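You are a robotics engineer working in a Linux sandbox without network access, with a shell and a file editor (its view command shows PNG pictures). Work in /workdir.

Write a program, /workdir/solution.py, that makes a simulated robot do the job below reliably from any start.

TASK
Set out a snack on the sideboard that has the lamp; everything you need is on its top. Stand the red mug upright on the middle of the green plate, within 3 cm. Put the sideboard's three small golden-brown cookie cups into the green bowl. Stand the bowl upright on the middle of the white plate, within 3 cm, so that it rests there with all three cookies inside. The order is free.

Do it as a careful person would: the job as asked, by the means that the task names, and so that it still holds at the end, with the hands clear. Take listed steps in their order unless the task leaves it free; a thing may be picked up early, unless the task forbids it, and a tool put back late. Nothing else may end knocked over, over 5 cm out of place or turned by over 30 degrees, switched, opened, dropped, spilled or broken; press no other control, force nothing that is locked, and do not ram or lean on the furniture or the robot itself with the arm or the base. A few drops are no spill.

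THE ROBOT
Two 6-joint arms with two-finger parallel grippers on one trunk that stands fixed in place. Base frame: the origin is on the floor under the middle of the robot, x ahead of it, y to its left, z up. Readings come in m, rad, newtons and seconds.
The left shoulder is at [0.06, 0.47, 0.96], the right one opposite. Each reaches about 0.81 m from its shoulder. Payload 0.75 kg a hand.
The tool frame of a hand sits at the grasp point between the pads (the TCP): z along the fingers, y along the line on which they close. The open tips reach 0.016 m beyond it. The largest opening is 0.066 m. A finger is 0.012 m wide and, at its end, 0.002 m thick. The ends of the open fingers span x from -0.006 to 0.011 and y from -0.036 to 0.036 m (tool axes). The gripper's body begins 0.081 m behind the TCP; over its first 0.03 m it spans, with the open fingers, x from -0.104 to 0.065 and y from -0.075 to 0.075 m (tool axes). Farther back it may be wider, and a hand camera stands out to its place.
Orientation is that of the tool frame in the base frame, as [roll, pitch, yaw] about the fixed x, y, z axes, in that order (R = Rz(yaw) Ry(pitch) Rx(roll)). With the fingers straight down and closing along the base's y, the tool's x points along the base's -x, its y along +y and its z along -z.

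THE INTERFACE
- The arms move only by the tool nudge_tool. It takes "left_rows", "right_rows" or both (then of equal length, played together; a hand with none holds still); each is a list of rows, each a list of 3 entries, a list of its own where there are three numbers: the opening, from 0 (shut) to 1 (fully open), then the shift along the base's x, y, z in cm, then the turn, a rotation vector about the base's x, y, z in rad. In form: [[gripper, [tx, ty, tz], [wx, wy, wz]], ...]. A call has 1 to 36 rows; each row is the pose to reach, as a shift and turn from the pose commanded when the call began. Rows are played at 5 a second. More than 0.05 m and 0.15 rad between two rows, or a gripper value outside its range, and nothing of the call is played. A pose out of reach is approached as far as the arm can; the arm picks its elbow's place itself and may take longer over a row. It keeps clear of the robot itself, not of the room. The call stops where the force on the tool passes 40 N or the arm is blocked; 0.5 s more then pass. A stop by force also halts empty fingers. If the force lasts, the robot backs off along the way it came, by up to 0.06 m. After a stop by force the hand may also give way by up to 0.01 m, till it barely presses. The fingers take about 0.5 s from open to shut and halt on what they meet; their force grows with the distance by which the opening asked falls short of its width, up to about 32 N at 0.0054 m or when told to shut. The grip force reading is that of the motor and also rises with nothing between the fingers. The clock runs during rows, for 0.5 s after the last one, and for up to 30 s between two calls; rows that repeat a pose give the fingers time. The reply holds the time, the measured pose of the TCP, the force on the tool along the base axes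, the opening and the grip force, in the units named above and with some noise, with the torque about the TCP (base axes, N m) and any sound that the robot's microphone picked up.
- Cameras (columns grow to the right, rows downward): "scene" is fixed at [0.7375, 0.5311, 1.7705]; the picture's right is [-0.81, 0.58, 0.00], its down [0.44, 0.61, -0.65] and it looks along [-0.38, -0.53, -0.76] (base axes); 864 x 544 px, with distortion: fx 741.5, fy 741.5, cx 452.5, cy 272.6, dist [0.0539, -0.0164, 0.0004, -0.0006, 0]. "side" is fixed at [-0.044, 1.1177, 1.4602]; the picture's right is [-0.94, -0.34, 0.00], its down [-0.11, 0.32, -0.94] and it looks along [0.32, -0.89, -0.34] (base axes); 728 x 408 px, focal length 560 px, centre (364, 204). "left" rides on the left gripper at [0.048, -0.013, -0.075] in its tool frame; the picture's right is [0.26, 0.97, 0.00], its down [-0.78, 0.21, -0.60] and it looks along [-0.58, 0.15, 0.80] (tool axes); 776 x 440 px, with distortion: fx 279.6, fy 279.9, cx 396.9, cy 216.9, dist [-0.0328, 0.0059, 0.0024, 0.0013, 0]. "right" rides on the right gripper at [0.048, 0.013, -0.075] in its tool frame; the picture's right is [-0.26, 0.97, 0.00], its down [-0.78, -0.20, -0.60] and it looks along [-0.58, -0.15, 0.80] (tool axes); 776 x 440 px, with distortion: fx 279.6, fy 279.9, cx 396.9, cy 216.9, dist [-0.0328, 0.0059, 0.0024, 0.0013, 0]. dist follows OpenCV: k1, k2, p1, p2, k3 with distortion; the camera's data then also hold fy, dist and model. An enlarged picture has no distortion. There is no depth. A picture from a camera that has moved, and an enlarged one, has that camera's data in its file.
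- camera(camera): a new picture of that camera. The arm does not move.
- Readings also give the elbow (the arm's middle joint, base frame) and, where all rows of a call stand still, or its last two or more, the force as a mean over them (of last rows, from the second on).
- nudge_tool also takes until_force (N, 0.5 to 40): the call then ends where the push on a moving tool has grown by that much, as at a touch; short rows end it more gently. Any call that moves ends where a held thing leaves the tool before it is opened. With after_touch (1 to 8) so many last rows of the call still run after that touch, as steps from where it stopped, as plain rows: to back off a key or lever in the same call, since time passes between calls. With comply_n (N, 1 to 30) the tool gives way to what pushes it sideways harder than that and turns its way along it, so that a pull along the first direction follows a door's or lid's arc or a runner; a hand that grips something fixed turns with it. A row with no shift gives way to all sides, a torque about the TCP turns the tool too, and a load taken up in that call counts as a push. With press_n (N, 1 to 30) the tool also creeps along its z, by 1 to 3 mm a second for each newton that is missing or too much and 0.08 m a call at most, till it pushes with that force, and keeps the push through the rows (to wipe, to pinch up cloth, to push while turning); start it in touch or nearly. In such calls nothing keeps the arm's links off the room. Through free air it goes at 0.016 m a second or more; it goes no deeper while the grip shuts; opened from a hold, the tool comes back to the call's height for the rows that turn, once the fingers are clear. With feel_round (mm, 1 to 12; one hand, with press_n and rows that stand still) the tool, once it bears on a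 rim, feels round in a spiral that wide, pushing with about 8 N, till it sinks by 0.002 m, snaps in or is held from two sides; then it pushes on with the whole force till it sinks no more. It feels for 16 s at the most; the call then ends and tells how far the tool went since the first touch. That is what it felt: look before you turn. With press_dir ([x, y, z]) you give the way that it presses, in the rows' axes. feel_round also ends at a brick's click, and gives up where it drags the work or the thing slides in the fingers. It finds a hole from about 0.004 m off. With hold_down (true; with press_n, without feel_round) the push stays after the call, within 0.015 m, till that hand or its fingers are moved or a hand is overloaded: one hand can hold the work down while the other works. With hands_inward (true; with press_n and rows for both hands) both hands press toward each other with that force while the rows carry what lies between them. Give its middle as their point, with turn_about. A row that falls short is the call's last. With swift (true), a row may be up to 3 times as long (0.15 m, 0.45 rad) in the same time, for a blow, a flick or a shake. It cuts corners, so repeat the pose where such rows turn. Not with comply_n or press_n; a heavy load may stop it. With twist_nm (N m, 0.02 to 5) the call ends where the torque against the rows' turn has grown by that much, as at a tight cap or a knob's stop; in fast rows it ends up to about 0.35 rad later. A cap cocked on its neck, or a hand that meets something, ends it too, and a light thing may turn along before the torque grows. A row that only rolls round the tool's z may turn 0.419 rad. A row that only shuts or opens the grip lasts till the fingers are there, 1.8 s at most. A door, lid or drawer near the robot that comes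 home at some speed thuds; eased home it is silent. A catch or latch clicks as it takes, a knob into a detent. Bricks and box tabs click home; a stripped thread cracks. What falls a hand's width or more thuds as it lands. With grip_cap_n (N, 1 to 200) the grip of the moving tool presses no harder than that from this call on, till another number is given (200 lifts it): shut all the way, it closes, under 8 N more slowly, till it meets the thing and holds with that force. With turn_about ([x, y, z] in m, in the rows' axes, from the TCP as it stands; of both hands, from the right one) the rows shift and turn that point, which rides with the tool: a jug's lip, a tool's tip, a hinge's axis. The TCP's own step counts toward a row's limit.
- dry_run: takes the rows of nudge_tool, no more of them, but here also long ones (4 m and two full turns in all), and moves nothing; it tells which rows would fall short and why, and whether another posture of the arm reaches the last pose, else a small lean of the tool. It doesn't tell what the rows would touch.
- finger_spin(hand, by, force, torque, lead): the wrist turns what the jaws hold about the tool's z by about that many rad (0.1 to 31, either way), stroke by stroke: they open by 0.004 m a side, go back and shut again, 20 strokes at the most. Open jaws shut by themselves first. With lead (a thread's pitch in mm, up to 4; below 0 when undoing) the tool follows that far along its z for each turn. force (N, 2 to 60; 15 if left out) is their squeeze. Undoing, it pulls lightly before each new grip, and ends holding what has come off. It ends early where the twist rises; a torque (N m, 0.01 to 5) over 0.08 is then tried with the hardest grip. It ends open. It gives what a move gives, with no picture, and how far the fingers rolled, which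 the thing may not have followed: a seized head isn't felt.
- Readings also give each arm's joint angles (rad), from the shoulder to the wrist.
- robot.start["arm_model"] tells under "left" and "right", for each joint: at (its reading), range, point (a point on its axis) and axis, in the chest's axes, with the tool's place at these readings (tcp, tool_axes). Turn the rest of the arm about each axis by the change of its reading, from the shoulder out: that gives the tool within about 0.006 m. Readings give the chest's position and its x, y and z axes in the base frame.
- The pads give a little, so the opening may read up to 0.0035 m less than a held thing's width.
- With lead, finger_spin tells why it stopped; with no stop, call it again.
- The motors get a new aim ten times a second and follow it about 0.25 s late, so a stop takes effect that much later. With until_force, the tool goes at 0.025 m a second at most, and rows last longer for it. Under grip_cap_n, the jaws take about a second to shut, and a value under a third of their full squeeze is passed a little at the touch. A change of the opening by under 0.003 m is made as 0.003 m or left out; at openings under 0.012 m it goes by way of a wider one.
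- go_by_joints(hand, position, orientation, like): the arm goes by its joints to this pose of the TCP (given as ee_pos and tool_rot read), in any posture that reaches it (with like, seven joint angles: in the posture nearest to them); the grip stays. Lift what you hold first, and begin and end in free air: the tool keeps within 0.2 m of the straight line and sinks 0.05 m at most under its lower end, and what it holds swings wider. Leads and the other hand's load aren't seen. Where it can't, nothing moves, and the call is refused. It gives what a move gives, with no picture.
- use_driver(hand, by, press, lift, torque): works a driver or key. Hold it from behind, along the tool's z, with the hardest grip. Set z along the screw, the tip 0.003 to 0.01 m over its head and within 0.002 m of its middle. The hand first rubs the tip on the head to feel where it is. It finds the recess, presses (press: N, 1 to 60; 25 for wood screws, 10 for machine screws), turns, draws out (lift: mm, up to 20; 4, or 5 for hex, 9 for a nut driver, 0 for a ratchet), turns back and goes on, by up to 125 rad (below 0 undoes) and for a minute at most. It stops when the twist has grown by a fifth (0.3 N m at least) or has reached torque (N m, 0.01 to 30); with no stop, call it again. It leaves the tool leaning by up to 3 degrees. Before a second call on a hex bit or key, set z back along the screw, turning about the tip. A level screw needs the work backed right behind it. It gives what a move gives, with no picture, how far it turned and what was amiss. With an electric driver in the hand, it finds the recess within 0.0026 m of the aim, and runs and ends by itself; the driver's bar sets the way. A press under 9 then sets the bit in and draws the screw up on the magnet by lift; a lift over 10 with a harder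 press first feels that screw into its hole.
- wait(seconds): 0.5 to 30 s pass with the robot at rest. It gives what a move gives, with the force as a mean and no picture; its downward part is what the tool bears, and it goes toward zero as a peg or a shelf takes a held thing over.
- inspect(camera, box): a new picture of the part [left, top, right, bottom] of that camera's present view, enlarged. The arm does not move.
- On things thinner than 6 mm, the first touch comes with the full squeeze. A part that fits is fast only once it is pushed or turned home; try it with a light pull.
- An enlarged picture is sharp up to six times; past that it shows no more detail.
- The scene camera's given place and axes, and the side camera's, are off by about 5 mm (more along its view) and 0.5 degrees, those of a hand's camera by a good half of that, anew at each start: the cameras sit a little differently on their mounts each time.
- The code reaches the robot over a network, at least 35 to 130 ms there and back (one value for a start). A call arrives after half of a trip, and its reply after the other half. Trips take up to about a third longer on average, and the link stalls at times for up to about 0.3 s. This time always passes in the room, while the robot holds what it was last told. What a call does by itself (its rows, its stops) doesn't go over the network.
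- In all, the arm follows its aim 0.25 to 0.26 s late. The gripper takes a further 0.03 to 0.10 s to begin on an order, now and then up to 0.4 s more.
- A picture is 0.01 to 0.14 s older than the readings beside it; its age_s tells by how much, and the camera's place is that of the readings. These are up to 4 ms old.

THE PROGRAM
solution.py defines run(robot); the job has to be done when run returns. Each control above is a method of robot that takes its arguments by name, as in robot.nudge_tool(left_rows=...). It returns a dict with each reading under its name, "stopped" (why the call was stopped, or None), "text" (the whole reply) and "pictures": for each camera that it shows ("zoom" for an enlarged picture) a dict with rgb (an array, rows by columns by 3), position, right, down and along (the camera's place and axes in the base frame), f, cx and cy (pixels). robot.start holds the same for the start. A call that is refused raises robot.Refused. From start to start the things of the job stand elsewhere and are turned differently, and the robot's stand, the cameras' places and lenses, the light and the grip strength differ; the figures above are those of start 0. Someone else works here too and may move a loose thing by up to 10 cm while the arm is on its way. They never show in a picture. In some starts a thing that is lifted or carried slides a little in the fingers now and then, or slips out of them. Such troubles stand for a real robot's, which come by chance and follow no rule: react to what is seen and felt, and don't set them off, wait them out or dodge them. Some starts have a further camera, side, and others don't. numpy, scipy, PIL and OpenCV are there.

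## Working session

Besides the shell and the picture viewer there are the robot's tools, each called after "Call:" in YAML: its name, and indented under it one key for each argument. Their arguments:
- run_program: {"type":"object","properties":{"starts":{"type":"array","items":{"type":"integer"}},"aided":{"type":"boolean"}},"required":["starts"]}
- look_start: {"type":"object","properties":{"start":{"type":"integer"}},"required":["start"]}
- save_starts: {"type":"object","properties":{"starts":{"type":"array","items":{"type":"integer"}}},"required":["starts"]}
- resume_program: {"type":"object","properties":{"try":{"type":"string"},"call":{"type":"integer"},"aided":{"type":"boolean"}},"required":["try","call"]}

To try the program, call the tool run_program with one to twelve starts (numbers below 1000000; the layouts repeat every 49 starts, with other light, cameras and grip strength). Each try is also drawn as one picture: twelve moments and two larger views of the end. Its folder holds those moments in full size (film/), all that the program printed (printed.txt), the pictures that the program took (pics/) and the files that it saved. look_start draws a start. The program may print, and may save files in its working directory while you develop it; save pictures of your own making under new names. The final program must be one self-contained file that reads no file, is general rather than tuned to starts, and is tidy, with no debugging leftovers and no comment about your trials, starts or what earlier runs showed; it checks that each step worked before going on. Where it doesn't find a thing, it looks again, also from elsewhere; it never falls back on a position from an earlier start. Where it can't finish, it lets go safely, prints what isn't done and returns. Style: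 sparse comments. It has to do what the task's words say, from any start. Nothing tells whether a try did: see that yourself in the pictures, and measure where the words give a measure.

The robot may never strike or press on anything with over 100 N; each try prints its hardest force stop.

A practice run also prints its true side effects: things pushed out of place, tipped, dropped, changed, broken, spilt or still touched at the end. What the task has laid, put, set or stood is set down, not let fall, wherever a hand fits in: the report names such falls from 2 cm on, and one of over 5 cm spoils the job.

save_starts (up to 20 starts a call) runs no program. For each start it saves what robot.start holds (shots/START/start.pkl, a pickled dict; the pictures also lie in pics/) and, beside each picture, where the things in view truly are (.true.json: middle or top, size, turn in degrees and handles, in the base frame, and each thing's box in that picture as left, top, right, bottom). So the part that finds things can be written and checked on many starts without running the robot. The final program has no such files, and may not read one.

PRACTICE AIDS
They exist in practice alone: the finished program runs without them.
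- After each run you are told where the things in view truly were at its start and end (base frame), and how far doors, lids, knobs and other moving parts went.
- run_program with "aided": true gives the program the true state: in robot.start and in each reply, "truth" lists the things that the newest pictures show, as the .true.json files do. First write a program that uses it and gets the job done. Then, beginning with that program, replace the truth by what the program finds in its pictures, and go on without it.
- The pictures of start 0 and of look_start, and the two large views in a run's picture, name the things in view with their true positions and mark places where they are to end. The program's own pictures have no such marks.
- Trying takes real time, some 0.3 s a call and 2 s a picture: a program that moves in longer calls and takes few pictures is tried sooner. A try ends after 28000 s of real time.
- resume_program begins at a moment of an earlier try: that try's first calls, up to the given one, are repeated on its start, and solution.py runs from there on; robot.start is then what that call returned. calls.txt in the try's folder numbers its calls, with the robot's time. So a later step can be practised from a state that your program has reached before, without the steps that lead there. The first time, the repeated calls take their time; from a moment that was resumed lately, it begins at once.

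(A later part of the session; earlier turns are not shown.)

```bash
cd /workdir && cat src/b_see.py; cat dev/wrap.py; cat build.sh; ls runs | tail -5
```

```text
# ---------------------------------------------------------------- seeing

class View:
    """One picture with its camera; what the robot's own body hides reads as NaN."""

    def __init__(self, picture, shift=0.0):
        self.origin = np.asarray(picture["position"], float) + shift
        self.axes = np.array([picture["right"], picture["down"], picture["along"]], float)
        self.focal = np.array([picture["f"], picture.get("fy", picture["f"])])
        self.centre = np.array([picture["cx"], picture["cy"]])
        self.dist = picture.get("dist")
        self.rgb = cv2.GaussianBlur(np.asarray(picture["rgb"], np.float32), (0, 0), 0.7)
        self.hidden = np.zeros(self.rgb.shape[:2], np.uint8)
        self.maps = {}

    def project(self, points):
        q = (points - self.origin) @ self.axes.T
        xy = q[..., :2] / np.maximum(q[..., 2:], 1e-3)
        if self.dist is not None:
            k1, k2, p1, p2, k3 = self.dist
            x, y = np.clip(xy[..., 0], -2, 2), np.clip(xy[..., 1], -2, 2)
            r2 = np.minimum(x * x + y * y, 4.0)
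            xy = xy * (1 + r2 * (k1 + r2 * (k2 + r2 * k3)))[..., None] + np.stack(
                [2 * p1 * x * y + p2 * (r2 + 2 * x * x), p1 * (r2 + 2 * y * y) + 2 * p2 * x * y], -1)
        return np.clip(xy * self.focal + self.centre, -9000, 9000)

    def pixels(self, length, point):
        return length * self.focal[0] / max((point - self.origin) @ self.axes[2], 0.03)

    def at_level(self, point, z):
        return point + (self.origin - point) * (z - point[..., 2:]) / (self.origin[2] - point[..., 2:])

    def hide_hull(self, points):
        hull = cv2.convexHull(self.project(points).astype(np.int32))
        cv2.fillConvexPoly(self.hidden, hull, 1)
        cv2.polylines(self.hidden, [hull], True, 1, 7)
        self.maps.clear()

    def hide_balls(self, centres, radius):
        for centre in centres:
            if (centre - self.origin) @ self.axes[2] > 0.1:
                u, v = self.project(centre).astype(int)
                cv2.circle(self.hidden, (int(u), int(v)), int(self.pixels(radius, centre)), 1, -1)
        self.maps.clear()

    def feature(self, name):
        if name not in self.maps:
            r, g, b = cv2.split(self.rgb)
            grey = (g + 6) / (r + 12)
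            if name == "pale":
                value = np.log(b * ramp((b + 5) / (r + 5), 0.2, 0.42) + 25)
            elif name == "blue":
                value = np.log(b + 25)
            elif name == "light":
                value = np.log(g + 25)
            elif name == "green":
                value = (g - r) / (g + r + 12)
            elif name == "red":
                value = np.log((r + 8) / (g + 8))
            elif name == "gold":
                value = np.clip((g - b) / (g + 25) / 0.3, 0, 1) * ramp(grey, 0.4, 0.5) * ramp(grey, 1.15, 1.0)
            elif name == "glow":
                value = np.log(np.maximum(r - 1.2 * g, 0) + 25)
            else:
                value = ramp(grey, 0.4, 0.58) * ramp(grey, 1.2, 1.05) * ramp(g, 140, 100)
            self.maps[name] = np.where(self.hidden, np.nan, value).astype(np.float32)
        return self.maps[name]

    def read_pixels(self, name, uv):
        flat = uv.reshape(-1, 2).astype(np.float32)
        padded = np.concatenate([flat, np.zeros((-len(flat) % 1024, 2), np.float32)]).reshape(-1, 1024, 2)
        values = cv2.remap(self.feature(name), padded, None, cv2.INTER_LINEAR, borderValue=np.nan)
        return values.ravel()[:len(flat)].reshape(uv.shape[:-1])

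    def read(self, name, points):
        return self.read_pixels(name, self.project(points))

    def contrast(self, name, inner, outer, least_seen=0.5):
        """Share of the point pairs (last axis) across which the feature falls."""
        fall = np.clip((self.read(name, inner) - self.read(name, outer)) / EDGE_STEP[name], -0.5, 1)
        return mean_seen(fall, least_seen)


def ramp(value, zero, one):
    return np.clip((value - zero) / (one - zero), 0, 1)


def mean_seen(values, least_seen=0.01):
    seen = np.isfinite(values).sum(-1)
    return np.nansum(values, -1) / np.maximum(seen, least_seen * values.shape[-1])


def grid(low, high, step, z):
    x, y = np.meshgrid(np.arange(low[0], high[0], step), np.arange(low[1], high[1], step), indexing="ij")
    return np.stack([x, y, np.full_like(x, z)], -1)


def peaks(score, cells, least, most=8, spacing=0.025):
    smooth = cv2.GaussianBlur(score.astype(np.float32), (0, 0), 0.8)
    for _ in range(most):
        i = np.unravel_index(np.argmax(smooth), smooth.shape)
        if score[i] < least or smooth[i] < 0:
            return
        yield float(score[i]), cells[i]
        smooth[apart(cells, cells[i]) < spacing] = -1


def fit_edges(view, name, model, start, spread, reach, slack=2.0):
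    """Fits model(x) -> (edge points, tangents, points inside) to edges; gives x and the share of edge confirmed."""
    x = np.array(start, float)
    for width in np.maximum([reach, reach / 2, reach / 4, 0], 1.5 * slack):
        points, tangents, inside = model(x)
        uv = view.project(points)
        normal = unit(view.project(points + 0.001 * tangents) - uv)[:, ::-1] * [1, -1]
        normal *= np.sign(np.sum(normal * (uv - view.project(inside)), 1))[:, None]
        steps = np.arange(-width - 2, width + 2.01, 0.5)
        profile = view.read_pixels(name, uv[:, None] + steps[:, None] * normal[:, None])
        fall = (profile[:, :-8] - profile[:, 8:]) / EDGE_STEP[name]
        offsets = steps[4:-4]
        seen = np.isfinite(fall[:, len(offsets) // 2])
        if name == "pale":
            seen &= ~(profile[:, [0, -1]].min(1) > np.log(150))
        fall = np.nan_to_num(fall)
        best = np.argmax(fall * (1 - 0.4 * (offsets / width) ** 2), 1)
        good = fall[np.arange(len(best)), best] > 0.4
        if good.sum() < 8:
            return x, 0.0
        edge = (uv + offsets[best][:, None] * normal)[good]

        def misfit(y):
            return np.sum((view.project(model(y)[0][good]) - edge) * normal[good], 1)

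        def residuals(y):
            error = misfit(y)
            soft = max(slack / 2, width / 4)
            return np.r_[0.4 * np.sign(error) * np.sqrt(np.log1p((error / soft) ** 2)), (y - start) / spread]

        x = least_squares(residuals, x, x_scale=spread, max_nfev=25).x
    return x, float(np.sum(np.abs(misfit(x)) < slack) / max(np.sum(seen | good), 0.3 * len(seen)))


class Thing:
    """A round thing by its rim: middle, axis and how surely it was seen."""

    def __init__(self, kind, rim, axis=UP, trust=1.0):
        self.kind, self.rim, self.axis, self.trust = kind, np.array(rim, float), np.array(axis, float), trust
        self.radius = RIMS[kind][3]
        self.scene = None  # its rim as the scene camera alone placed it

    @property
    def middle(self):
        return (self.rim + self.foot) / 2

    @property
    def top(self):
        return max(self.rim[2], self.foot[2]) + self.radius * np.sin(self.tilt) + 0.018 * (self.kind == "cookie")

    @property
    def bottom(self):
        return self.foot[2] - 0.035 * np.sin(self.tilt)

    @property
    def foot(self):
        return self.rim - RIMS[self.kind][1] * self.axis

    @property
    def tilt(self):
        return np.arccos(np.clip(self.axis[2], -1, 1))

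    def hull(self):
        ring = outline("bowl", np.zeros(3), self.axis, np.ones(3))[0][::4] * self.radius / RIMS["bowl"][0]
        if self.kind == "cookie":
            return np.vstack([self.foot + 0.8 * ring, self.rim + ring, self.rim + ring + 0.014 * UP])
        if self.kind == "bowl":
            return np.vstack([self.rim + ring, self.middle + 0.87 * ring, self.foot + 0.5 * ring])
        return np.vstack([self.rim + ring, self.foot + ring])


def outline(kind, rim, axis, eye, lip=MUG_LIP[1]):
    """Edge points, tangents and inner points of a thing: its rim, or the mug's red wall as seen from eye."""
    radius, height = RIMS[kind][:2]
    ahead = unit(np.cross(axis, np.cross(eye - rim, axis)))
    aside = np.cross(axis, ahead)
    if kind == "cookie":
        ahead = np.cross(aside, unit(eye - rim))
    if kind != "mug":
        ring = spokes(48 if kind == "cookie" else 96)[:, :2]
        return rim + radius * ring @ [ahead, aside], ring @ [aside, -ahead], rim
    limb = np.arccos(min(radius / ((eye - rim) @ ahead + 1e-9), 0.9))
    top, foot, flanks = np.linspace(-2.2, 2.2, 80), np.linspace(-0.77, 0.77, 16) * limb, np.repeat([limb, -limb], 12)
    ring = heading(np.r_[top, foot, flanks])[:, :2]
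    out = ring @ [ahead, aside]
    depth = np.r_[np.zeros(80), np.full(16, height - 0.003), np.tile(np.linspace(0.006, height - 0.012, 12), 2)]
    points = rim + np.where(depth, radius, lip)[:, None] * out - depth[:, None] * axis
    tangents = np.vstack([ring[:96] @ [aside, -ahead], np.tile(axis, (24, 1))])
    return points, tangents, points + 0.005 * np.vstack([out[:80], np.tile(axis, (16, 1)), -out[96:]])


def fit_rim(view, guess, reach, lift, tilt, lip=MUG_LIP[1]):
    """Refines a thing on its outline; lift and tilt tell how far its height and axis may be off."""
    start = np.r_[guess.rim, 0, 0]
    hinges = np.linalg.svd(guess.axis[None])[2][1:]

    def axis(x):
        return unit(guess.axis + x[3:] @ hinges)

    x, trust = fit_edges(view, RIMS[guess.kind][2], lambda x: outline(guess.kind, x[:3], axis(x), view.origin, lip),
                         start, np.array([0.05, 0.05, lift, tilt, tilt]), np.clip(view.pixels(reach, guess.rim), 4, 40),
                         max(2.0, view.pixels(0.003 if guess.kind == "cookie" else 0.001, guess.rim)))
    return Thing(guess.kind, x[:3], axis(x), trust)


def find_held(view, mug, pinch):
    """The mug in the fingers, where it may have slid down and swung about the pinch."""
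    view.maps["red"] = np.maximum(view.feature("glow"), 4.0)  # sets the lip off from the fingers and from shade
    inward = unit(np.cross(mug.axis, np.cross(mug.rim - pinch, mug.axis)))
    angles = itertools.product(np.linspace(-0.16, 0.4, 9), np.linspace(-0.35, 0.35, 11), np.linspace(-0.36, 0.36, 13))
    swings = turn(np.array(list(angles)) @ [np.cross(mug.axis, inward), inward, mug.axis])
    guesses = []
    for slide in np.arange(-0.004, 0.045, 0.004):
        rim = mug.rim + (0.037 - (mug.rim - pinch) @ inward) * inward - slide * mug.axis
        points, _, inside = outline("mug", rim, mug.axis, view.origin, MUG_LIP[0])
        pairs = (pinch + (points + way * (inside - points) - pinch) @ swings.transpose(0, 2, 1) for way in (0.5, -0.5))
        score = view.contrast("red", *pairs, 0.8)
        swing = swings[np.argmax(score)]
        guesses.append(Thing("mug", pinch + swing @ (rim - pinch), swing @ mug.axis, score.max()))
    guesses.sort(key=lambda guess: -guess.trust)
    fits = [fit_rim(view, guess, 0.004, 0.006, 0.08, MUG_LIP[0]) for guess in guesses[:3]]
    return max(fits, key=lambda fit: fit.trust)


def facing(view, middles, count):
    """Unit rings that face the camera."""
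    ray = unit(view.origin - middles)[..., None, :]
    aside = unit(np.cross(UP, ray))
    ring = spokes(count)
    return ring[:, :1] * aside + ring[:, 1:2] * np.cross(ray, aside)


def mug_colours(view, opening, wall):
    """How well these points show a white opening and a red wall."""
    stained = np.maximum(ramp(view.read("green", opening), 0.03, 0.08), ramp(view.read("red", opening), 0.9, 1.3))
    return ramp(mean_seen(stained), 0.45, 0.05) * mean_seen(ramp(view.read("glow", wall), 4.35, 4.7), 0.35)


def looks_like(view, thing):
    """Whether the colours of a thing are those of its kind."""
    if thing.kind == "cookie":
        out = facing(view, thing.rim, 24)
        face, around = thing.rim + np.vstack([0.006 * out, 0.012 * out, 0.018 * out]), thing.rim + 0.031 * out
        return (mean_seen(view.read("gold", face)) > 0.25 and np.nanstd(view.read("light", face)) > 0.12
                and mean_seen(view.read("green", around)) < -0.22 and mean_seen(view.read("gold", around)) < 0.5)
    edge = outline(thing.kind, thing.rim, thing.axis, view.origin)[0] - thing.rim
    if thing.kind == "mug":
        opening = thing.rim + np.vstack([0.75 * edge[:80], 0.4 * edge[:80]])
        wall = thing.rim + edge[20:60] - np.tile([0.02, 0.06], 20)[:, None] * thing.axis
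        return mug_colours(view, opening, wall) > 0.6
    inside = thing.rim + 0.88 * edge
    tint = mean_seen(view.read("green", inside))
    if thing.kind == "green":
        return tint > -0.02 and np.nanmedian(np.abs(np.diff(view.read("light", inside[::4]))).tolist() + [0]) < 0.15
    lip = view.read("green", thing.rim + np.linspace(0.94, 1.1, 9)[:, None, None] * edge).max(0)
    return -0.3 < tint < 0.08 and (thing.kind == "white" or mean_seen(ramp(lip - tint, 0.03, 0.08)) > 0.2)


def mug_score(view, rims):
    """How well a white opening and a red wall of the mug's size show at each of these rims."""
    radius, height = RIMS["mug"][:2]
    ahead = unit((view.origin - rims) * [1, 1, 0])[..., None, :]
    aside, rims = np.cross(UP, ahead), rims[..., None, :]
    angles = np.linspace(-1.1, 1.1, 7)[:, None]
    arc = rims + radius * (np.cos(angles) * ahead + np.sin(angles) * aside)
    spine = rims - np.linspace(0.012, height - 0.015, 4)[:, None] * UP
    top = view.contrast("red", arc - 0.008 * UP, arc + 0.008 * UP)
    foot = view.contrast("red", arc - (height - 0.014) * UP, arc - (height + 0.007) * UP)
    left, right = (np.maximum(view.contrast("red", spine + 0.034 * way, spine + 0.046 * way),
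                              view.contrast("red", rims + 0.046 * way, rims + 0.031 * way)) for way in (aside, -aside))
    wall = np.concatenate([arc - share * height * UP for share in (0.25, 0.5, 0.75)], -2)
    edges = 0.35 * top + 0.15 * (foot + left + right) + 0.2 * np.minimum(left, right)
    return edges * mug_colours(view, rims + 0.022 * spokes(8), wall)


def find_rims(view, kind, box=AREA, floor=TOP, least=0.3):
    """Upright things of one kind within a box, the clearest first."""
    radius, height, name, _ = RIMS[kind]
    cells = grid(box[0], box[1], 0.005 if kind == "mug" else 0.004, floor + height)
    middles = cells[..., None, :]
    if kind == "mug":
        score = mug_score(view, cells)
    elif kind == "cookie":
        out, ring, crown = facing(view, cells, 20), spokes(20), middles + 0.009 * UP
        ball = view.contrast(name, middles + 0.018 * out, middles + 0.031 * out)
        crust = view.contrast(name, crown + 0.019 * ring, crown + 0.027 * ring)
        hollow = view.contrast(name, crown + 0.018 * ring, crown + 0.006 * ring)
        score = np.maximum(0.75 * ball, np.minimum(0.6 * crust + 0.4 * hollow, 2 * np.minimum(crust, hollow)))
    else:
        out = spokes(32)
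        margins = (0.004, 0.002, 0.0) if kind == "bowl" else (0.004,)
        beyond = [view.read(name, middles + (radius + margin) * out) for margin in margins]
        fall = view.read(name, middles + (radius - 0.004) * out) - np.min(beyond, 0)
        score = mean_seen(np.clip(fall / EDGE_STEP[name], -0.5, 1), 0.5)
    return [Thing(kind, cell, UP, value) for value, cell in peaks(score, cells, least)]


def best_fit(view, thing, within, levelled=False):
    """The thing as this view shows it near its place, or None; levelled, it is set at its expected height."""
    ray = view.origin - thing.rim
    slack = (0.004 if thing.kind == "mug" else 0.002) + 0.03 * np.hypot(*ray[:2]) + 0.015 * abs(ray[2])
    box = np.array([thing.rim[:2] - within, thing.rim[:2] + within])
    least, tilt = {"cookie": (0.75, 0.003), "mug": (0.5, 0.05)}.get(thing.kind, (0.55, 0.05))
    lifts = np.arange(-2, 3) * slack if ray[2] < 0.4 and thing.kind != "cookie" else [0]
    guesses = [guess for lift in lifts for guess in find_rims(view, thing.kind, box, thing.foot[2] + lift)[:3]]
    guesses.sort(key=lambda guess: apart(guess.rim, thing.rim) - guess.trust)
    fits = []
    for guess, reach in [(thing, 0.008), (thing, 0.016)] + [(guess, 0.008) for guess in guesses[:4]]:
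        fit = fit_rim(view, Thing(thing.kind, guess.rim, thing.axis), reach, slack, tilt)
        if fit.trust > least and abs(fit.rim[2] - thing.rim[2]) < 0.004 + 3 * slack and looks_like(view, fit):
            if levelled:
                fit.rim = view.at_level(fit.rim, thing.rim[2])
            if apart(fit.rim, thing.rim) < 1.3 * within:
                fits.append(fit)
    return max(fits, key=lambda fit: fit.trust - 2 * apart(fit.rim, thing.rim), default=None)


def handle_votes(view, mug):
    """For each way round an upright mug, how much this view speaks for a handle there."""
    view.hide_hull(mug.hull())
    bow = mug.rim + HANDLE[:, :1] * spokes(48)[:, None] - HANDLE[:, 1:] * UP
    across = 0.011 * unit(np.cross(np.gradient(bow, axis=1), bow - view.origin))
    glow, light = (view.read(name, bow) - np.fmax(view.read(name, bow + across), view.read(name, bow - across))
                   for name in ("glow", "light"))
    ridge = np.maximum(glow, light * (view.read("red", bow) > 0.5))
    votes = np.nansum(np.clip(ridge / 0.3, 0, 1) - 0.4, 1) / len(HANDLE)
    return (np.roll(votes, 1) + 2 * votes + np.roll(votes, -1)) / 4


def contents(view, bowl):
    """The spots in the bowl, from its middle, that show the cookies' rough surface."""
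    spots = grid([-0.07, -0.07], [0.07, 0.07], 0.001, -0.026)
    points = bowl.rim + spots
    pale = np.where(apart(view.at_level(points, bowl.rim[2]), bowl.rim) < 0.068, view.read("blue", points), np.nan)
    rough = np.abs(np.nan_to_num(pale - cv2.GaussianBlur(pale, (7, 7), 2)))
    rough = (cv2.GaussianBlur(rough, (0, 0), 2.5) > 0.025).astype(np.uint8)
    rough = cv2.erode(cv2.morphologyEx(rough, cv2.MORPH_CLOSE, np.ones((9, 9))), np.ones((7, 7)))
    return spots[::4, ::4][rough[::4, ::4] > 0]


def mount_error(view, position, frame, gap):
    """Where a hand's camera truly sits against its reading (tool axes), from the fingers' outlines."""
    points, tangents, inside = [], [], []
    for side in (-1, 1):
        corners = on_finger(FINGER_OUTLINE, side, gap)
        for a, b, shares in ((1, 0, np.linspace(0.06, 0.8, 14)), (1, 2, np.linspace(0.25, 0.75, 5)),
                             (2, 3, np.linspace(0.06, 0.9, 14))):
            points.append(corners[a] + shares[:, None] * (corners[b] - corners[a]))
            tangents.append(np.tile(unit(corners[b] - corners[a]), (len(shares), 1)))
            inside.append(np.tile(corners.mean(0), (len(shares), 1)))
    points, tangents, inside = (np.concatenate(part) @ frame.T for part in (points, tangents, inside))
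    points, inside = points + position, inside + position
    across = unit(np.cross(tangents, points - view.origin))
    across *= np.sign(np.sum(across * (inside - points), 1))[:, None]
    span = np.arange(-0.014, 0.0141, 0.0014)
    shifts = np.stack(np.meshgrid(span, span, span), -1).reshape(-1, 1, 3) @ frame.T
    score = view.contrast("finger", points - shifts + 0.0012 * across, points - shifts - 0.0012 * across)
    shift, trust = fit_edges(view, "finger", lambda x: (points - x, tangents, inside - x),
                             shifts[np.argmax(score), 0], np.full(3, 0.01), 5)
    return frame.T @ shift, trust


# ================= dev logging
import pickle as _pk, time as _time, traceback as _tb
import builtins as _b
_OUT=open('log.txt','w')
def print(*a,**k):
    _b.print(*a,file=_OUT,flush=True)
    if a and not str(a[0]).startswith(' ') and 'SURVEY' not in str(a[0]): _b.print(f"@{_S['n']}",*[str(x)[:400] for x in a])
_LOG=[]; _S={'n':0,'T':None,'prev':{}, 't':0}
def _f(v,k=1000): return '['+' '.join(f'{x*k:.0f}' for x in np.ravel(v))+']'
def _true(kind,near=None):
    T=_S['T'] or []
    nm={'cookie':'cookie cup','bowl':'cereal bowl','mug':'mug'}.get(kind,'side plate'); o=[]
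    for t in T:
        if t['name']!=nm: continue
        c=np.array(t['centre'],float)
        if kind=='mug' and t.get('handles'):
            h=np.array(t['handles'][0])-c; h[2]=0; c=c-0.019*unit(h)
        c[2]+={'cookie':0.004,'bowl':0.034,'mug':0.047}.get(kind,0.009); o.append((c,t['tilt']))
    if near is not None and o: return min(o,key=lambda x:apart(x[0],near))
    return o
def _err(th):
    t=_true(th.kind,th.rim)
    return f"{th.kind}{_f(th.rim)} tr{th.trust:.2f} tl{np.degrees(th.tilt):.0f}"+(f" e{_f(th.rim-t[0])}/{t[1]}" if t else '')
class _Proxy:
    def __init__(s,r): s._r=r; s.start=r.start; s.Refused=r.Refused; _S['T']=r.start.get('truth')
    def __getattr__(s,name):
        fn=getattr(s._r,name)
        def call(**kw):
            r=fn(**kw); _S['n']+=1; _S['t']=r.get('time_s',_S['t'])
            if r.get('truth'):
                old=_S['T'] or []; _S['T']=r['truth']
                for t in r['truth']:
                    if t['name'] not in('cookie cup','cereal bowl','mug','side plate'): continue
                    same=[o for o in old if o['name']==t['name']]
                    if not same: continue
                    o=min(same,key=lambda o:np.linalg.norm(np.subtract(o['centre'],t['centre'])))
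                    d=np.linalg.norm(np.subtract(o['centre'],t['centre']))
                    if d>0.006 or abs(o['tilt']-t['tilt'])>8: print(f"      ~{_S['n']} {t['name']} {_f(t['centre'])} tilt {t['tilt']} d{d*1000:.0f}")
            if r.get('stopped'): print(f"!!STOP",r['stopped'][:150])
            for k in r:
                if 'sound' in k and r[k]: print(f"!!SOUND",r[k])
            _LOG.append((_S['n'],name,kw,{k:v for k,v in r.items() if k!='pictures'}))
            return r
        return call
def _wrap(cls,name,after):
    fn=getattr(cls,name)
    def w(self,*a,**k):
        o=fn(self,*a,**k); after(self,o,*a,**k); return o
    setattr(cls,name,w)
_wrap(Arm,'move',lambda s,o,p,*a,**k: print(f"   {_S['n']} {_S['t']:.0f}s {s.name[0]} mv{_f(p)} e{_f(s.position-p)} F{_f(s.reading('contact_force'),1)} g{s.gap*1000:.1f}"))
_wrap(Arm,'grip',lambda s,o,*a,**k: print(f"  {_S['n']} grip {a} g{s.gap*1000:.1f} f{s.reading('gripper_force')} at{_f(s.position)}"))
_wrap(Arm,'lower',lambda s,o,*a,**k: print(f"  {_S['n']} lower {_f(a)} {o} at{_f(s.position)}"))
def _viewlog(s,o,*a,**k): _LOG.append((_S['n'],'view',{},dict(hand=s.name,p=s.position,R=s.frame,gap=s.gap,mount=s.mount,mt=s.mount_trust,load=s.load)))
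_wrap(Arm,'view',_viewlog)
_wrap(Job,'look_closely',lambda s,o,arm,*a,**k: print(f"  {_S['n']} look {_err(o)} mt{arm.mount_trust:.2f}"+(f" handle{_f(s.handle[:2],100)} v{s.votes.max():.2f}" if o.kind=='mug' else '')))
_wrap(Job,'survey',lambda s,o,*a,**k: print(f"{_S['n']} SURVEY bias{_f(s.bias[:2])} "+' | '.join(_err(t) for t in list(s.things.values())+s.cookies)))
_wrap(Job,'look_into_bowl',lambda s,o,*a,**k: print(f"  {_S['n']} content {len(s.content)} filled {s.filled}"))
_bf=best_fit
def best_fit(view,g,within,levelled=False):
    o=_bf(view,g,within,levelled)
    _LOG.append((_S['n'],'fit',{},dict(kind=g.kind,guess=g.rim.copy(),axis=g.axis.copy(),within=within,levelled=levelled,origin=view.origin.copy(),hidden=np.packbits(view.hidden>0),out=None if o is None else (o.rim.copy(),o.axis.copy(),o.trust))))
    if levelled or o is None: print(f"  {_S['n']} fit {g.kind}{_f(g.rim)} ->",_err(o) if o else None)
    return o
_wrap(Job,'sight_held',lambda s,o,arm,g,*a,**k: print(f"  held guess foot{_f(g.foot)} used foot{_f(o[0])} plate{_f(o[1].rim)}"))
_fh=find_held
def find_held(view,mug,pinch):
    o=_fh(view,mug,pinch); print(f"  {_S['n']} tracked {_err(o)} drop {(mug.middle-o.middle)[2]*1000:.0f} bottom {(o.bottom-TOP)*1000:.0f} slide {((mug.rim-pinch)@mug.axis-(o.rim-pinch)@o.axis)*1000:.0f} axis {_f(o.axis[:2],100)}"); return o
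_tk=Arm.take
def _tk2(self,thing,*a):
    o=_tk(self,thing,*a); _LOG.append((_S['n'],'took',{},dict(kind=thing.kind,rim=thing.rim.copy(),p=self.position,R=self.frame))); return o
Arm.take=_tk2
_wrap(Job,'search_cookies',lambda s,o,*a,**k: print(f"{_S['n']} SURVEY cookies "+' | '.join(_err(t) for t in s.cookies)))
_wrap(Job,'cookie_place',lambda s,o,yaw,*a,**k: print(f"  place ang {wrap(bearing(o[0])-yaw):.2f} swing {wrap(bearing(o[2][:,2])-yaw):.2f} crowd {s.crowding(o[0],0.02):.2f}"))
_wrap(Job,'stand_on_plate',lambda s,o,*a,**k: print(f"  handle {_f(s.handle,100)}"))
_run=run
def run(robot):
    t0=_time.time()
    try: _run(_Proxy(robot))
    except Exception: _tb.print_exc(); print('CRASH',_tb.format_exc()[-900:])
    finally:
        import gzip as _gz
        _pk.dump(_LOG,_gz.open('log.pkl.gz','wb'))
    print(f"END {_S['n']} calls {_S['t']:.0f}s real {_time.time()-t0:.0f}")
#!/bin/sh
cd /workdir; cat src/*.py > solution.py
[ "$1" = dev ] && cat dev/wrap.py >> solution.py
python3 -c "import ast;ast.parse(open('/workdir/solution.py').read())" && wc -l solution.py
019_start70
019_start76
019_start79
020_start70
021_start79
```

Call:
run_program:
  starts: [70,79,78,29,65,36,5,64,72,82,83,84]
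  aided: true

```text
start 70: the program ran to its end; ended at 202 s after 149 calls; force stops 0; side effects: none; picture: runs/022_start70/film.png
truly, at the start (base frame, m): mug middle [0.423, -0.083, 0.947], turned -90.0 degrees; side plate middle [0.6, -0.085, 0.91], turned -90.0 degrees; cookie cup middle [0.363, 0.23, 0.92], turned -87.0 degrees; cereal bowl middle [0.43, 0.1, 0.934], turned -90.0 degrees; cookie cup middle [0.438, 0.23, 0.921], turned 78.0 degrees; cookie cup middle [0.365, 0.368, 0.92], turned -122.0 degrees; side plate middle [0.61, 0.12, 0.911], turned -90.0 degrees; lamp knob middle [0.399, 0.614, 0.985], turned to 90.0 degrees (shut 0.0, open 90.0); table lamp cord middle [0.647, 0.228, 0.913]
truly, at the end (base frame, m): mug middle [0.6, -0.095, 0.954], turned -87.0 degrees; side plate middle [0.6, -0.085, 0.91], turned -90.0 degrees; cookie cup middle [0.632, 0.116, 0.938], turned -47.0 degrees; cereal bowl middle [0.612, 0.13, 0.941], turned -39.0 degrees; cookie cup middle [0.591, 0.129, 0.938], turned 105.0 degrees; cookie cup middle [0.627, 0.155, 0.946], turned -79.0 degrees; side plate middle [0.61, 0.12, 0.911], turned -90.0 degrees
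truly, parts that move: lamp knob turns from 0 (shut) to 90 (open) degrees: 90 at the start, 90 to 90 on the way, 90 at the end; right sideboard drawer slides from 0 (shut) to 340 (open) mm: 0 at the start, 0 to 0 on the way, 0 at the end; wide sideboard drawer slides from 0 (shut) to 340 (open) mm: 0 at the start, 0 to 0 on the way, 0 at the end
@149 END 149 calls 200s real 398

start 79: the program ran to its end; ended at 212 s after 158 calls; force stops 0; side effects: none; picture: runs/022_start79/film.png
truly, at the start (base frame, m): mug middle [0.37, -0.217, 0.947], turned -90.0 degrees; side plate middle [0.6, -0.185, 0.91], turned -90.0 degrees; cookie cup middle [0.338, 0.113, 0.92], turned -134.0 degrees; cereal bowl middle [0.389, -0.022, 0.934], turned -172.0 degrees; cookie cup middle [0.466, 0.22, 0.921], turned 176.0 degrees; cookie cup middle [0.363, 0.241, 0.92], turned -162.0 degrees; side plate middle [0.61, 0.02, 0.911], turned -90.0 degrees; table lamp cord middle [0.647, 0.128, 0.913]
truly, at the end (base frame, m): mug middle [0.592, -0.191, 0.954], turned -97.0 degrees; side plate middle [0.6, -0.185, 0.91], turned -90.0 degrees; cookie cup middle [0.589, 0.023, 0.935], turned -95.0 degrees; cereal bowl middle [0.607, 0.019, 0.941], turned -134.0 degrees; cookie cup middle [0.633, 0.032, 0.947], turned -133.0 degrees; cookie cup middle [0.617, -0.009, 0.947], turned 178.0 degrees; side plate middle [0.61, 0.02, 0.911], turned -90.0 degrees; lamp knob middle [0.399, 0.514, 0.985], turned to 90.0 degrees (shut 0.0, open 90.0); table lamp middle [0.399, 0.602, 1.075], turned -90.0 degrees
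truly, parts that move: lamp knob turns from 0 (shut) to 90 (open) degrees: 90 at the start, 90 to 90 on the way, 90 at the end; right sideboard drawer slides from 0 (shut) to 340 (open) mm: 0 at the start, 0 to 0 on the way, 0 at the end; wide sideboard drawer slides from 0 (shut) to 340 (open) mm: 0 at the start, 0 to 0 on the way, 0 at the end
@158 END 158 calls 210s real 411

start 78: the program ran to its end; ended at 214 s after 151 calls; force stops 0; side effects: none; picture: runs/022_start78/film.png
truly, at the start (base frame, m): mug middle [0.355, -0.052, 0.947], turned -90.0 degrees; side plate middle [0.6, -0.085, 0.91], turned -90.0 degrees; cookie cup middle [0.344, 0.222, 0.92], turned -117.0 degrees; cereal bowl middle [0.43, 0.1, 0.934], turned -90.0 degrees; cookie cup middle [0.437, 0.214, 0.921], turned -1.0 degrees; cookie cup middle [0.388, 0.361, 0.92], turned -142.0 degrees; side plate middle [0.61, 0.12, 0.911], turned -90.0 degrees; table lamp cord middle [0.647, 0.228, 0.913]
truly, at the end (base frame, m): mug middle [0.595, -0.089, 0.954], turned -99.0 degrees; side plate middle [0.6, -0.085, 0.91], turned -90.0 degrees; cookie cup middle [0.624, 0.15, 0.946], turned -23.0 degrees; cereal bowl middle [0.611, 0.123, 0.941], turned -28.0 degrees; cookie cup middle [0.595, 0.115, 0.936], turned 96.0 degrees; cookie cup middle [0.638, 0.106, 0.949], turned -160.0 degrees; side plate middle [0.61, 0.12, 0.911], turned -90.0 degrees; lamp knob middle [0.399, 0.614, 0.985], turned to 90.0 degrees (shut 0.0, open 90.0); table lamp middle [0.399, 0.702, 1.075], turned -90.0 degrees; table lamp cord middle [0.647, 0.228, 0.913]
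truly, parts that move: lamp knob turns from 0 (shut) to 90 (open) degrees: 90 at the start, 90 to 90 on the way, 90 at the end; right sideboard drawer slides from 0 (shut) to 340 (open) mm: 0 at the start, 0 to 0 on the way, 0 at the end; wide sideboard drawer slides from 0 (shut) to 340 (open) mm: 0 at the start, 0 to 0 on the way, 0 at the end
@151 END 151 calls 212s real 413

start 29: the program ran to its end; ended at 204 s after 148 calls; force stops 0; side effects: none; picture: runs/022_start29/film.png
truly, at the start (base frame, m): mug middle [0.355, -0.052, 0.947], turned -90.0 degrees; side plate middle [0.6, -0.085, 0.91], turned -90.0 degrees; cookie cup middle [0.344, 0.222, 0.92], turned -117.0 degrees; cereal bowl middle [0.43, 0.1, 0.934], turned -90.0 degrees; cookie cup middle [0.437, 0.214, 0.921], turned -1.0 degrees; cookie cup middle [0.388, 0.361, 0.92], turned -142.0 degrees; side plate middle [0.61, 0.12, 0.911], turned -90.0 degrees; table lamp cord middle [0.647, 0.228, 0.913]
truly, at the end (base frame, m): mug middle [0.589, -0.093, 0.954], turned -85.0 degrees; side plate middle [0.6, -0.085, 0.91], turned -90.0 degrees; cookie cup middle [0.614, 0.149, 0.946], turned -23.0 degrees; cereal bowl middle [0.605, 0.121, 0.941], turned -33.0 degrees; cookie cup middle [0.59, 0.114, 0.936], turned 100.0 degrees; cookie cup middle [0.634, 0.111, 0.947], turned -169.0 degrees; side plate middle [0.609, 0.123, 0.911], turned -86.0 degrees; table lamp middle [0.399, 0.702, 1.075], turned -90.0 degrees; table lamp cord middle [0.647, 0.228, 0.913]
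truly, parts that move: lamp knob turns from 0 (shut) to 90 (open) degrees: 90 at the start, 90 to 90 on the way, 90 at the end; right sideboard drawer slides from 0 (shut) to 340 (open) mm: 0 at the start, 0 to 0 on the way, 0 at the end; wide sideboard drawer slides from 0 (shut) to 340 (open) mm: 0 at the start, 0 to 0 on the way, 0 at the end
@148 END 148 calls 201s real 375

start 65: the program ran to its end; ended at 205 s after 156 calls; force stops 0; side effects: none; picture: runs/022_start65/film.png
truly, at the start (base frame, m): mug middle [0.371, -0.184, 0.947], turned -90.0 degrees; side plate middle [0.6, -0.185, 0.91], turned -90.0 degrees; cookie cup middle [0.352, 0.121, 0.92], turned 154.0 degrees; cereal bowl middle [0.403, -0.011, 0.934], turned -91.0 degrees; cookie cup middle [0.431, 0.127, 0.921], turned -69.0 degrees; cookie cup middle [0.389, 0.199, 0.92], turned 175.0 degrees; side plate middle [0.61, 0.02, 0.911], turned -90.0 degrees; lamp knob middle [0.399, 0.514, 0.985], turned to 90.0 degrees (shut 0.0, open 90.0)
truly, at the end (base frame, m): mug middle [0.595, -0.195, 0.954], turned -97.0 degrees; side plate middle [0.6, -0.185, 0.91], turned -90.0 degrees; cookie cup middle [0.616, 0.048, 0.941], turned -98.0 degrees; cereal bowl middle [0.601, 0.025, 0.941], turned -36.0 degrees; cookie cup middle [0.583, 0.018, 0.937], turned -36.0 degrees; cookie cup middle [0.624, 0.004, 0.948], turned 173.0 degrees; side plate middle [0.61, 0.02, 0.911], turned -90.0 degrees; lamp knob middle [0.399, 0.514, 0.985], turned to 90.0 degrees (shut 0.0, open 90.0); table lamp middle [0.399, 0.602, 1.075], turned -90.0 degrees
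truly, parts that move: lamp knob turns from 0 (shut) to 90 (open) degrees: 90 at the start, 90 to 90 on the way, 90 at the end; right sideboard drawer slides from 0 (shut) to 340 (open) mm: 0 at the start, 0 to 0 on the way, 0 at the end; wide sideboard drawer slides from 0 (shut) to 340 (open) mm: 0 at the start, 0 to 0 on the way, 0 at the end
@156 END 156 calls 203s real 394

start 36: the program ran to its end; ended at 217 s after 154 calls; force stops 0; side effects: none; picture: runs/022_start36/film.png
truly, at the start (base frame, m): mug middle [0.345, -0.165, 0.947], turned -90.0 degrees; side plate middle [0.6, -0.185, 0.91], turned -90.0 degrees; cookie cup middle [0.396, 0.125, 0.92], turned -90.0 degrees; cereal bowl middle [0.43, 0.0, 0.934], turned -90.0 degrees; cookie cup middle [0.469, 0.181, 0.921], turned 174.0 degrees; cookie cup middle [0.339, 0.293, 0.92], turned -172.0 degrees; side plate middle [0.61, 0.02, 0.911], turned -90.0 degrees; lamp knob middle [0.399, 0.514, 0.985], turned to 90.0 degrees (shut 0.0, open 90.0); table lamp cord middle [0.647, 0.128, 0.913]; table lamp middle [0.399, 0.602, 1.075], turned -90.0 degrees
truly, at the end (base frame, m): mug middle [0.598, -0.194, 0.954], turned -101.0 degrees; side plate middle [0.6, -0.185, 0.91], turned -90.0 degrees; cookie cup middle [0.602, 0.043, 0.935], turned -134.0 degrees; cereal bowl middle [0.598, 0.025, 0.941], turned -122.0 degrees; cookie cup middle [0.58, 0.005, 0.945], turned 79.0 degrees; cookie cup middle [0.625, 0.008, 0.949], turned -163.0 degrees; side plate middle [0.61, 0.02, 0.911], turned -90.0 degrees; lamp knob middle [0.399, 0.514, 0.985], turned to 90.0 degrees (shut 0.0, open 90.0); table lamp middle [0.399, 0.602, 1.075], turned -90.0 degrees
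truly, parts that move: lamp knob turns from 0 (shut) to 90 (open) degrees: 90 at the start, 90 to 90 on the way, 90 at the end; right sideboard drawer slides from 0 (shut) to 340 (open) mm: 0 at the start, 0 to 0 on the way, 0 at the end; wide sideboard drawer slides from 0 (shut) to 340 (open) mm: 0 at the start, 0 to 0 on the way, 0 at the end
@154 END 154 calls 215s real 420

start 5: the program ran to its end; ended at 217 s after 160 calls; force stops 0; side effects: none; picture: runs/022_start5/film.png
truly, at the start (base frame, m): mug middle [0.324, -0.122, 0.947], turned -90.0 degrees; side plate middle [0.51, -0.148, 0.91], turned -178.0 degrees; cookie cup middle [0.308, 0.179, 0.92], turned -16.0 degrees; cereal bowl middle [0.38, 0.05, 0.934], turned -90.0 degrees; cookie cup middle [0.401, 0.176, 0.921], turned 58.0 degrees; cookie cup middle [0.343, 0.359, 0.92], turned 61.0 degrees; side plate middle [0.56, 0.07, 0.911], turned -90.0 degrees; table lamp cord middle [0.597, 0.178, 0.913]; lamp knob middle [0.349, 0.564, 0.985], turned to 90.0 degrees (shut 0.0, open 90.0)
truly, at the end (base frame, m): mug middle [0.506, -0.158, 0.954], turned -111.0 degrees; side plate middle [0.51, -0.148, 0.91], turned -178.0 degrees; cookie cup middle [0.542, 0.04, 0.946], turned -95.0 degrees; cereal bowl middle [0.56, 0.065, 0.941], turned -122.0 degrees; cookie cup middle [0.557, 0.083, 0.936], turned 55.0 degrees; cookie cup middle [0.588, 0.05, 0.947], turned 53.0 degrees; side plate middle [0.559, 0.07, 0.911], turned -90.0 degrees; lamp knob middle [0.349, 0.564, 0.985], turned to 90.0 degrees (shut 0.0, open 90.0); table lamp middle [0.349, 0.652, 1.075], turned -90.0 degrees; table lamp cord middle [0.597, 0.178, 0.913]
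truly, parts that move: lamp knob turns from 0 (shut) to 90 (open) degrees: 90 at the start, 90 to 90 on the way, 90 at the end; right sideboard drawer slides from 0 (shut) to 340 (open) mm: 0 at the start, 0 to 0 on the way, 0 at the end; wide sideboard drawer slides from 0 (shut) to 340 (open) mm: 0 at the start, 0 to 0 on the way, 0 at the end
@160 END 160 calls 215s real 412

start 64: the program ran to its end; ended at 222 s after 162 calls; force stops 0; side effects: none; picture: runs/022_start64/film.png
truly, at the start (base frame, m): mug middle [0.332, -0.116, 0.947], turned -90.0 degrees; side plate middle [0.55, -0.135, 0.91], turned -90.0 degrees; cookie cup middle [0.331, 0.178, 0.92], turned 120.0 degrees; cereal bowl middle [0.319, 0.054, 0.934], turned 177.0 degrees; cookie cup middle [0.42, 0.288, 0.921], turned 109.0 degrees; cookie cup middle [0.339, 0.376, 0.92], turned -106.0 degrees; side plate middle [0.56, 0.07, 0.911], turned -90.0 degrees; lamp knob middle [0.349, 0.564, 0.985], turned to 90.0 degrees (shut 0.0, open 90.0); table lamp cord middle [0.597, 0.178, 0.913]; table lamp middle [0.349, 0.652, 1.075], turned -90.0 degrees
truly, at the end (base frame, m): mug middle [0.552, -0.148, 0.954], turned -110.0 degrees; side plate middle [0.55, -0.135, 0.91], turned -90.0 degrees; cookie cup middle [0.54, 0.073, 0.935], turned -177.0 degrees; cereal bowl middle [0.557, 0.069, 0.941], turned -121.0 degrees; cookie cup middle [0.572, 0.043, 0.947], turned 94.0 degrees; cookie cup middle [0.579, 0.089, 0.947], turned -26.0 degrees; side plate middle [0.56, 0.07, 0.911], turned -90.0 degrees; lamp knob middle [0.349, 0.564, 0.985], turned to 90.0 degrees (shut 0.0, open 90.0); table lamp middle [0.349, 0.652, 1.075], turned -90.0 degrees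; table lamp cord middle [0.597, 0.178, 0.913]
truly, parts that move: lamp knob turns from 0 (shut) to 90 (open) degrees: 90 at the start, 90 to 90 on the way, 90 at the end; right sideboard drawer slides from 0 (shut) to 340 (open) mm: 0 at the start, 0 to 0 on the way, 0 at the end; wide sideboard drawer slides from 0 (shut) to 340 (open) mm: 0 at the start, 0 to 0 on the way, 0 at the end
@162 END 162 calls 219s real 431

start 72: the program ran to its end; ended at 213 s after 161 calls; force stops 0; side effects: none; picture: runs/022_start72/film.png
truly, at the start (base frame, m): mug middle [0.342, -0.16, 0.947], turned -90.0 degrees; side plate middle [0.55, -0.135, 0.91], turned -90.0 degrees; cookie cup middle [0.298, 0.132, 0.92], turned 108.0 degrees; cereal bowl middle [0.355, 0.001, 0.934], turned 1.0 degrees; cookie cup middle [0.416, 0.292, 0.921], turned -11.0 degrees; cookie cup middle [0.321, 0.345, 0.92], turned -7.0 degrees; side plate middle [0.56, 0.07, 0.911], turned -90.0 degrees; table lamp cord middle [0.597, 0.178, 0.913]; lamp knob middle [0.349, 0.564, 0.985], turned to 90.0 degrees (shut 0.0, open 90.0)
truly, at the end (base frame, m): mug middle [0.549, -0.146, 0.954], turned -94.0 degrees; side plate middle [0.55, -0.135, 0.91], turned -90.0 degrees; cookie cup middle [0.54, 0.069, 0.937], turned 172.0 degrees; cereal bowl middle [0.559, 0.067, 0.941], turned 70.0 degrees; cookie cup middle [0.583, 0.053, 0.944], turned -16.0 degrees; cookie cup middle [0.57, 0.098, 0.949], turned 86.0 degrees; side plate middle [0.559, 0.07, 0.911], turned -90.0 degrees; lamp knob middle [0.349, 0.564, 0.985], turned to 90.0 degrees (shut 0.0, open 90.0); table lamp middle [0.349, 0.652, 1.075], turned -90.0 degrees; table lamp cord middle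 [0.597, 0.178, 0.913]
truly, parts that move: lamp knob turns from 0 (shut) to 90 (open) degrees: 90 at the start, 90 to 90 on the way, 90 at the end; right sideboard drawer slides from 0 (shut) to 340 (open) mm: 0 at the start, 0 to 0 on the way, 0 at the end; wide sideboard drawer slides from 0 (shut) to 340 (open) mm: 0 at the start, 0 to 0 on the way, 0 at the end
@161 END 161 calls 210s real 407

start 82: the program ran to its end; ended at 334 s after 222 calls; force stops 0; side effects: none; picture: runs/022_start82/film.png
truly, at the start (base frame, m): mug middle [0.382, -0.202, 0.947], turned -90.0 degrees; side plate middle [0.6, -0.185, 0.91], turned -90.0 degrees; cookie cup middle [0.378, 0.109, 0.92], turned 34.0 degrees; cereal bowl middle [0.371, -0.036, 0.934], turned -173.0 degrees; cookie cup middle [0.427, 0.202, 0.921], turned 71.0 degrees; cookie cup middle [0.384, 0.282, 0.92], turned -73.0 degrees; side plate middle [0.61, 0.02, 0.911], turned -90.0 degrees; lamp knob middle [0.399, 0.514, 0.985], turned to 90.0 degrees (shut 0.0, open 90.0); table lamp cord middle [0.647, 0.128, 0.913]; table lamp middle [0.399, 0.602, 1.075], turned -90.0 degrees
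truly, at the end (base frame, m): mug middle [0.595, -0.192, 0.954], turned -94.0 degrees; side plate middle [0.6, -0.185, 0.91], turned -90.0 degrees; cookie cup middle [0.606, 0.038, 0.935], turned -5.0 degrees; cereal bowl middle [0.608, 0.02, 0.941], turned 170.0 degrees; cookie cup middle [0.591, -0.004, 0.946], turned -3.0 degrees; cookie cup middle [0.635, 0.006, 0.947], turned -65.0 degrees; side plate middle [0.61, 0.02, 0.911], turned -90.0 degrees; lamp knob middle [0.399, 0.514, 0.985], turned to 90.0 degrees (shut 0.0, open 90.0); table lamp middle [0.399, 0.602, 1.075], turned -90.0 degrees
truly, parts that move: lamp knob turns from 0 (shut) to 90 (open) degrees: 90 at the start, 90 to 90 on the way, 90 at the end; right sideboard drawer slides from 0 (shut) to 340 (open) mm: 0 at the start, 0 to 0 on the way, 0 at the end; wide sideboard drawer slides from 0 (shut) to 340 (open) mm: 0 at the start, 0 to 0 on the way, 0 at the end
@104 Looking again: the bowl slid in the fingers.
@134 Looking again: the bowl slid in the fingers.
@222 END 222 calls 331s real 597

start 83: the program ran to its end; ended at 214 s after 164 calls; force stops 0; side effects: none; picture: runs/022_start83/film.png
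truly, at the start (base frame, m): mug middle [0.305, -0.161, 0.947], turned -90.0 degrees; side plate middle [0.55, -0.135, 0.91], turned -90.0 degrees; cookie cup middle [0.29, 0.176, 0.92], turned 133.0 degrees; cereal bowl middle [0.38, 0.05, 0.934], turned -90.0 degrees; cookie cup middle [0.373, 0.17, 0.921], turned -99.0 degrees; cookie cup middle [0.292, 0.331, 0.92], turned -170.0 degrees; side plate middle [0.56, 0.07, 0.911], turned -90.0 degrees; lamp knob middle [0.349, 0.564, 0.985], turned to 90.0 degrees (shut 0.0, open 90.0); table lamp cord middle [0.597, 0.178, 0.913]; right sideboard drawer middle [0.472, 0.016, 0.761], slid to 0.0 (shut 0.0, open 0.34)
truly, at the end (base frame, m): mug middle [0.551, -0.148, 0.954], turned -97.0 degrees; side plate middle [0.55, -0.135, 0.91], turned -90.0 degrees; cookie cup middle [0.585, 0.053, 0.946], turned 151.0 degrees; cereal bowl middle [0.56, 0.068, 0.941], turned -29.0 degrees; cookie cup middle [0.542, 0.066, 0.936], turned -30.0 degrees; cookie cup middle [0.572, 0.097, 0.949], turned -72.0 degrees; side plate middle [0.56, 0.07, 0.911], turned -90.0 degrees; table lamp middle [0.349, 0.652, 1.075], turned -90.0 degrees; table lamp cord middle [0.597, 0.178, 0.913]
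truly, parts that move: lamp knob turns from 0 (shut) to 90 (open) degrees: 90 at the start, 90 to 90 on the way, 90 at the end; right sideboard drawer slides from 0 (shut) to 340 (open) mm: 0 at the start, 0 to 0 on the way, 0 at the end; wide sideboard drawer slides from 0 (shut) to 340 (open) mm: 0 at the start, 0 to 0 on the way, 0 at the end
@164 END 164 calls 211s real 411

start 84: the program ran to its end; ended at 202 s after 158 calls; force stops 0; side effects: none; picture: runs/022_start84/film.png
truly, at the start (base frame, m): mug middle [0.296, -0.171, 0.947], turned -90.0 degrees; side plate middle [0.55, -0.135, 0.91], turned -90.0 degrees; cookie cup middle [0.299, 0.173, 0.92], turned 43.0 degrees; cereal bowl middle [0.358, 0.011, 0.934], turned 89.0 degrees; cookie cup middle [0.378, 0.193, 0.921], turned -147.0 degrees; cookie cup middle [0.315, 0.272, 0.92], turned -30.0 degrees; side plate middle [0.56, 0.07, 0.911], turned -90.0 degrees; table lamp cord middle [0.597, 0.178, 0.913]
truly, at the end (base frame, m): mug middle [0.55, -0.146, 0.954], turned -102.0 degrees; side plate middle [0.55, -0.135, 0.91], turned -90.0 degrees; cookie cup middle [0.54, 0.054, 0.935], turned 113.0 degrees; cereal bowl middle [0.558, 0.059, 0.941], turned 158.0 degrees; cookie cup middle [0.572, 0.085, 0.947], turned -63.0 degrees; cookie cup middle [0.582, 0.039, 0.947], turned -37.0 degrees; side plate middle [0.56, 0.07, 0.911], turned -90.0 degrees; lamp knob middle [0.349, 0.564, 0.985], turned to 90.0 degrees (shut 0.0, open 90.0); table lamp middle [0.349, 0.652, 1.075], turned -90.0 degrees; table lamp cord middle [0.597, 0.178, 0.913]
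truly, parts that move: lamp knob turns from 0 (shut) to 90 (open) degrees: 90 at the start, 90 to 90 on the way, 90 at the end; right sideboard drawer slides from 0 (shut) to 340 (open) mm: 0 at the start, 0 to 0 on the way, 0 at the end
@158 END 158 calls 200s real 403
```

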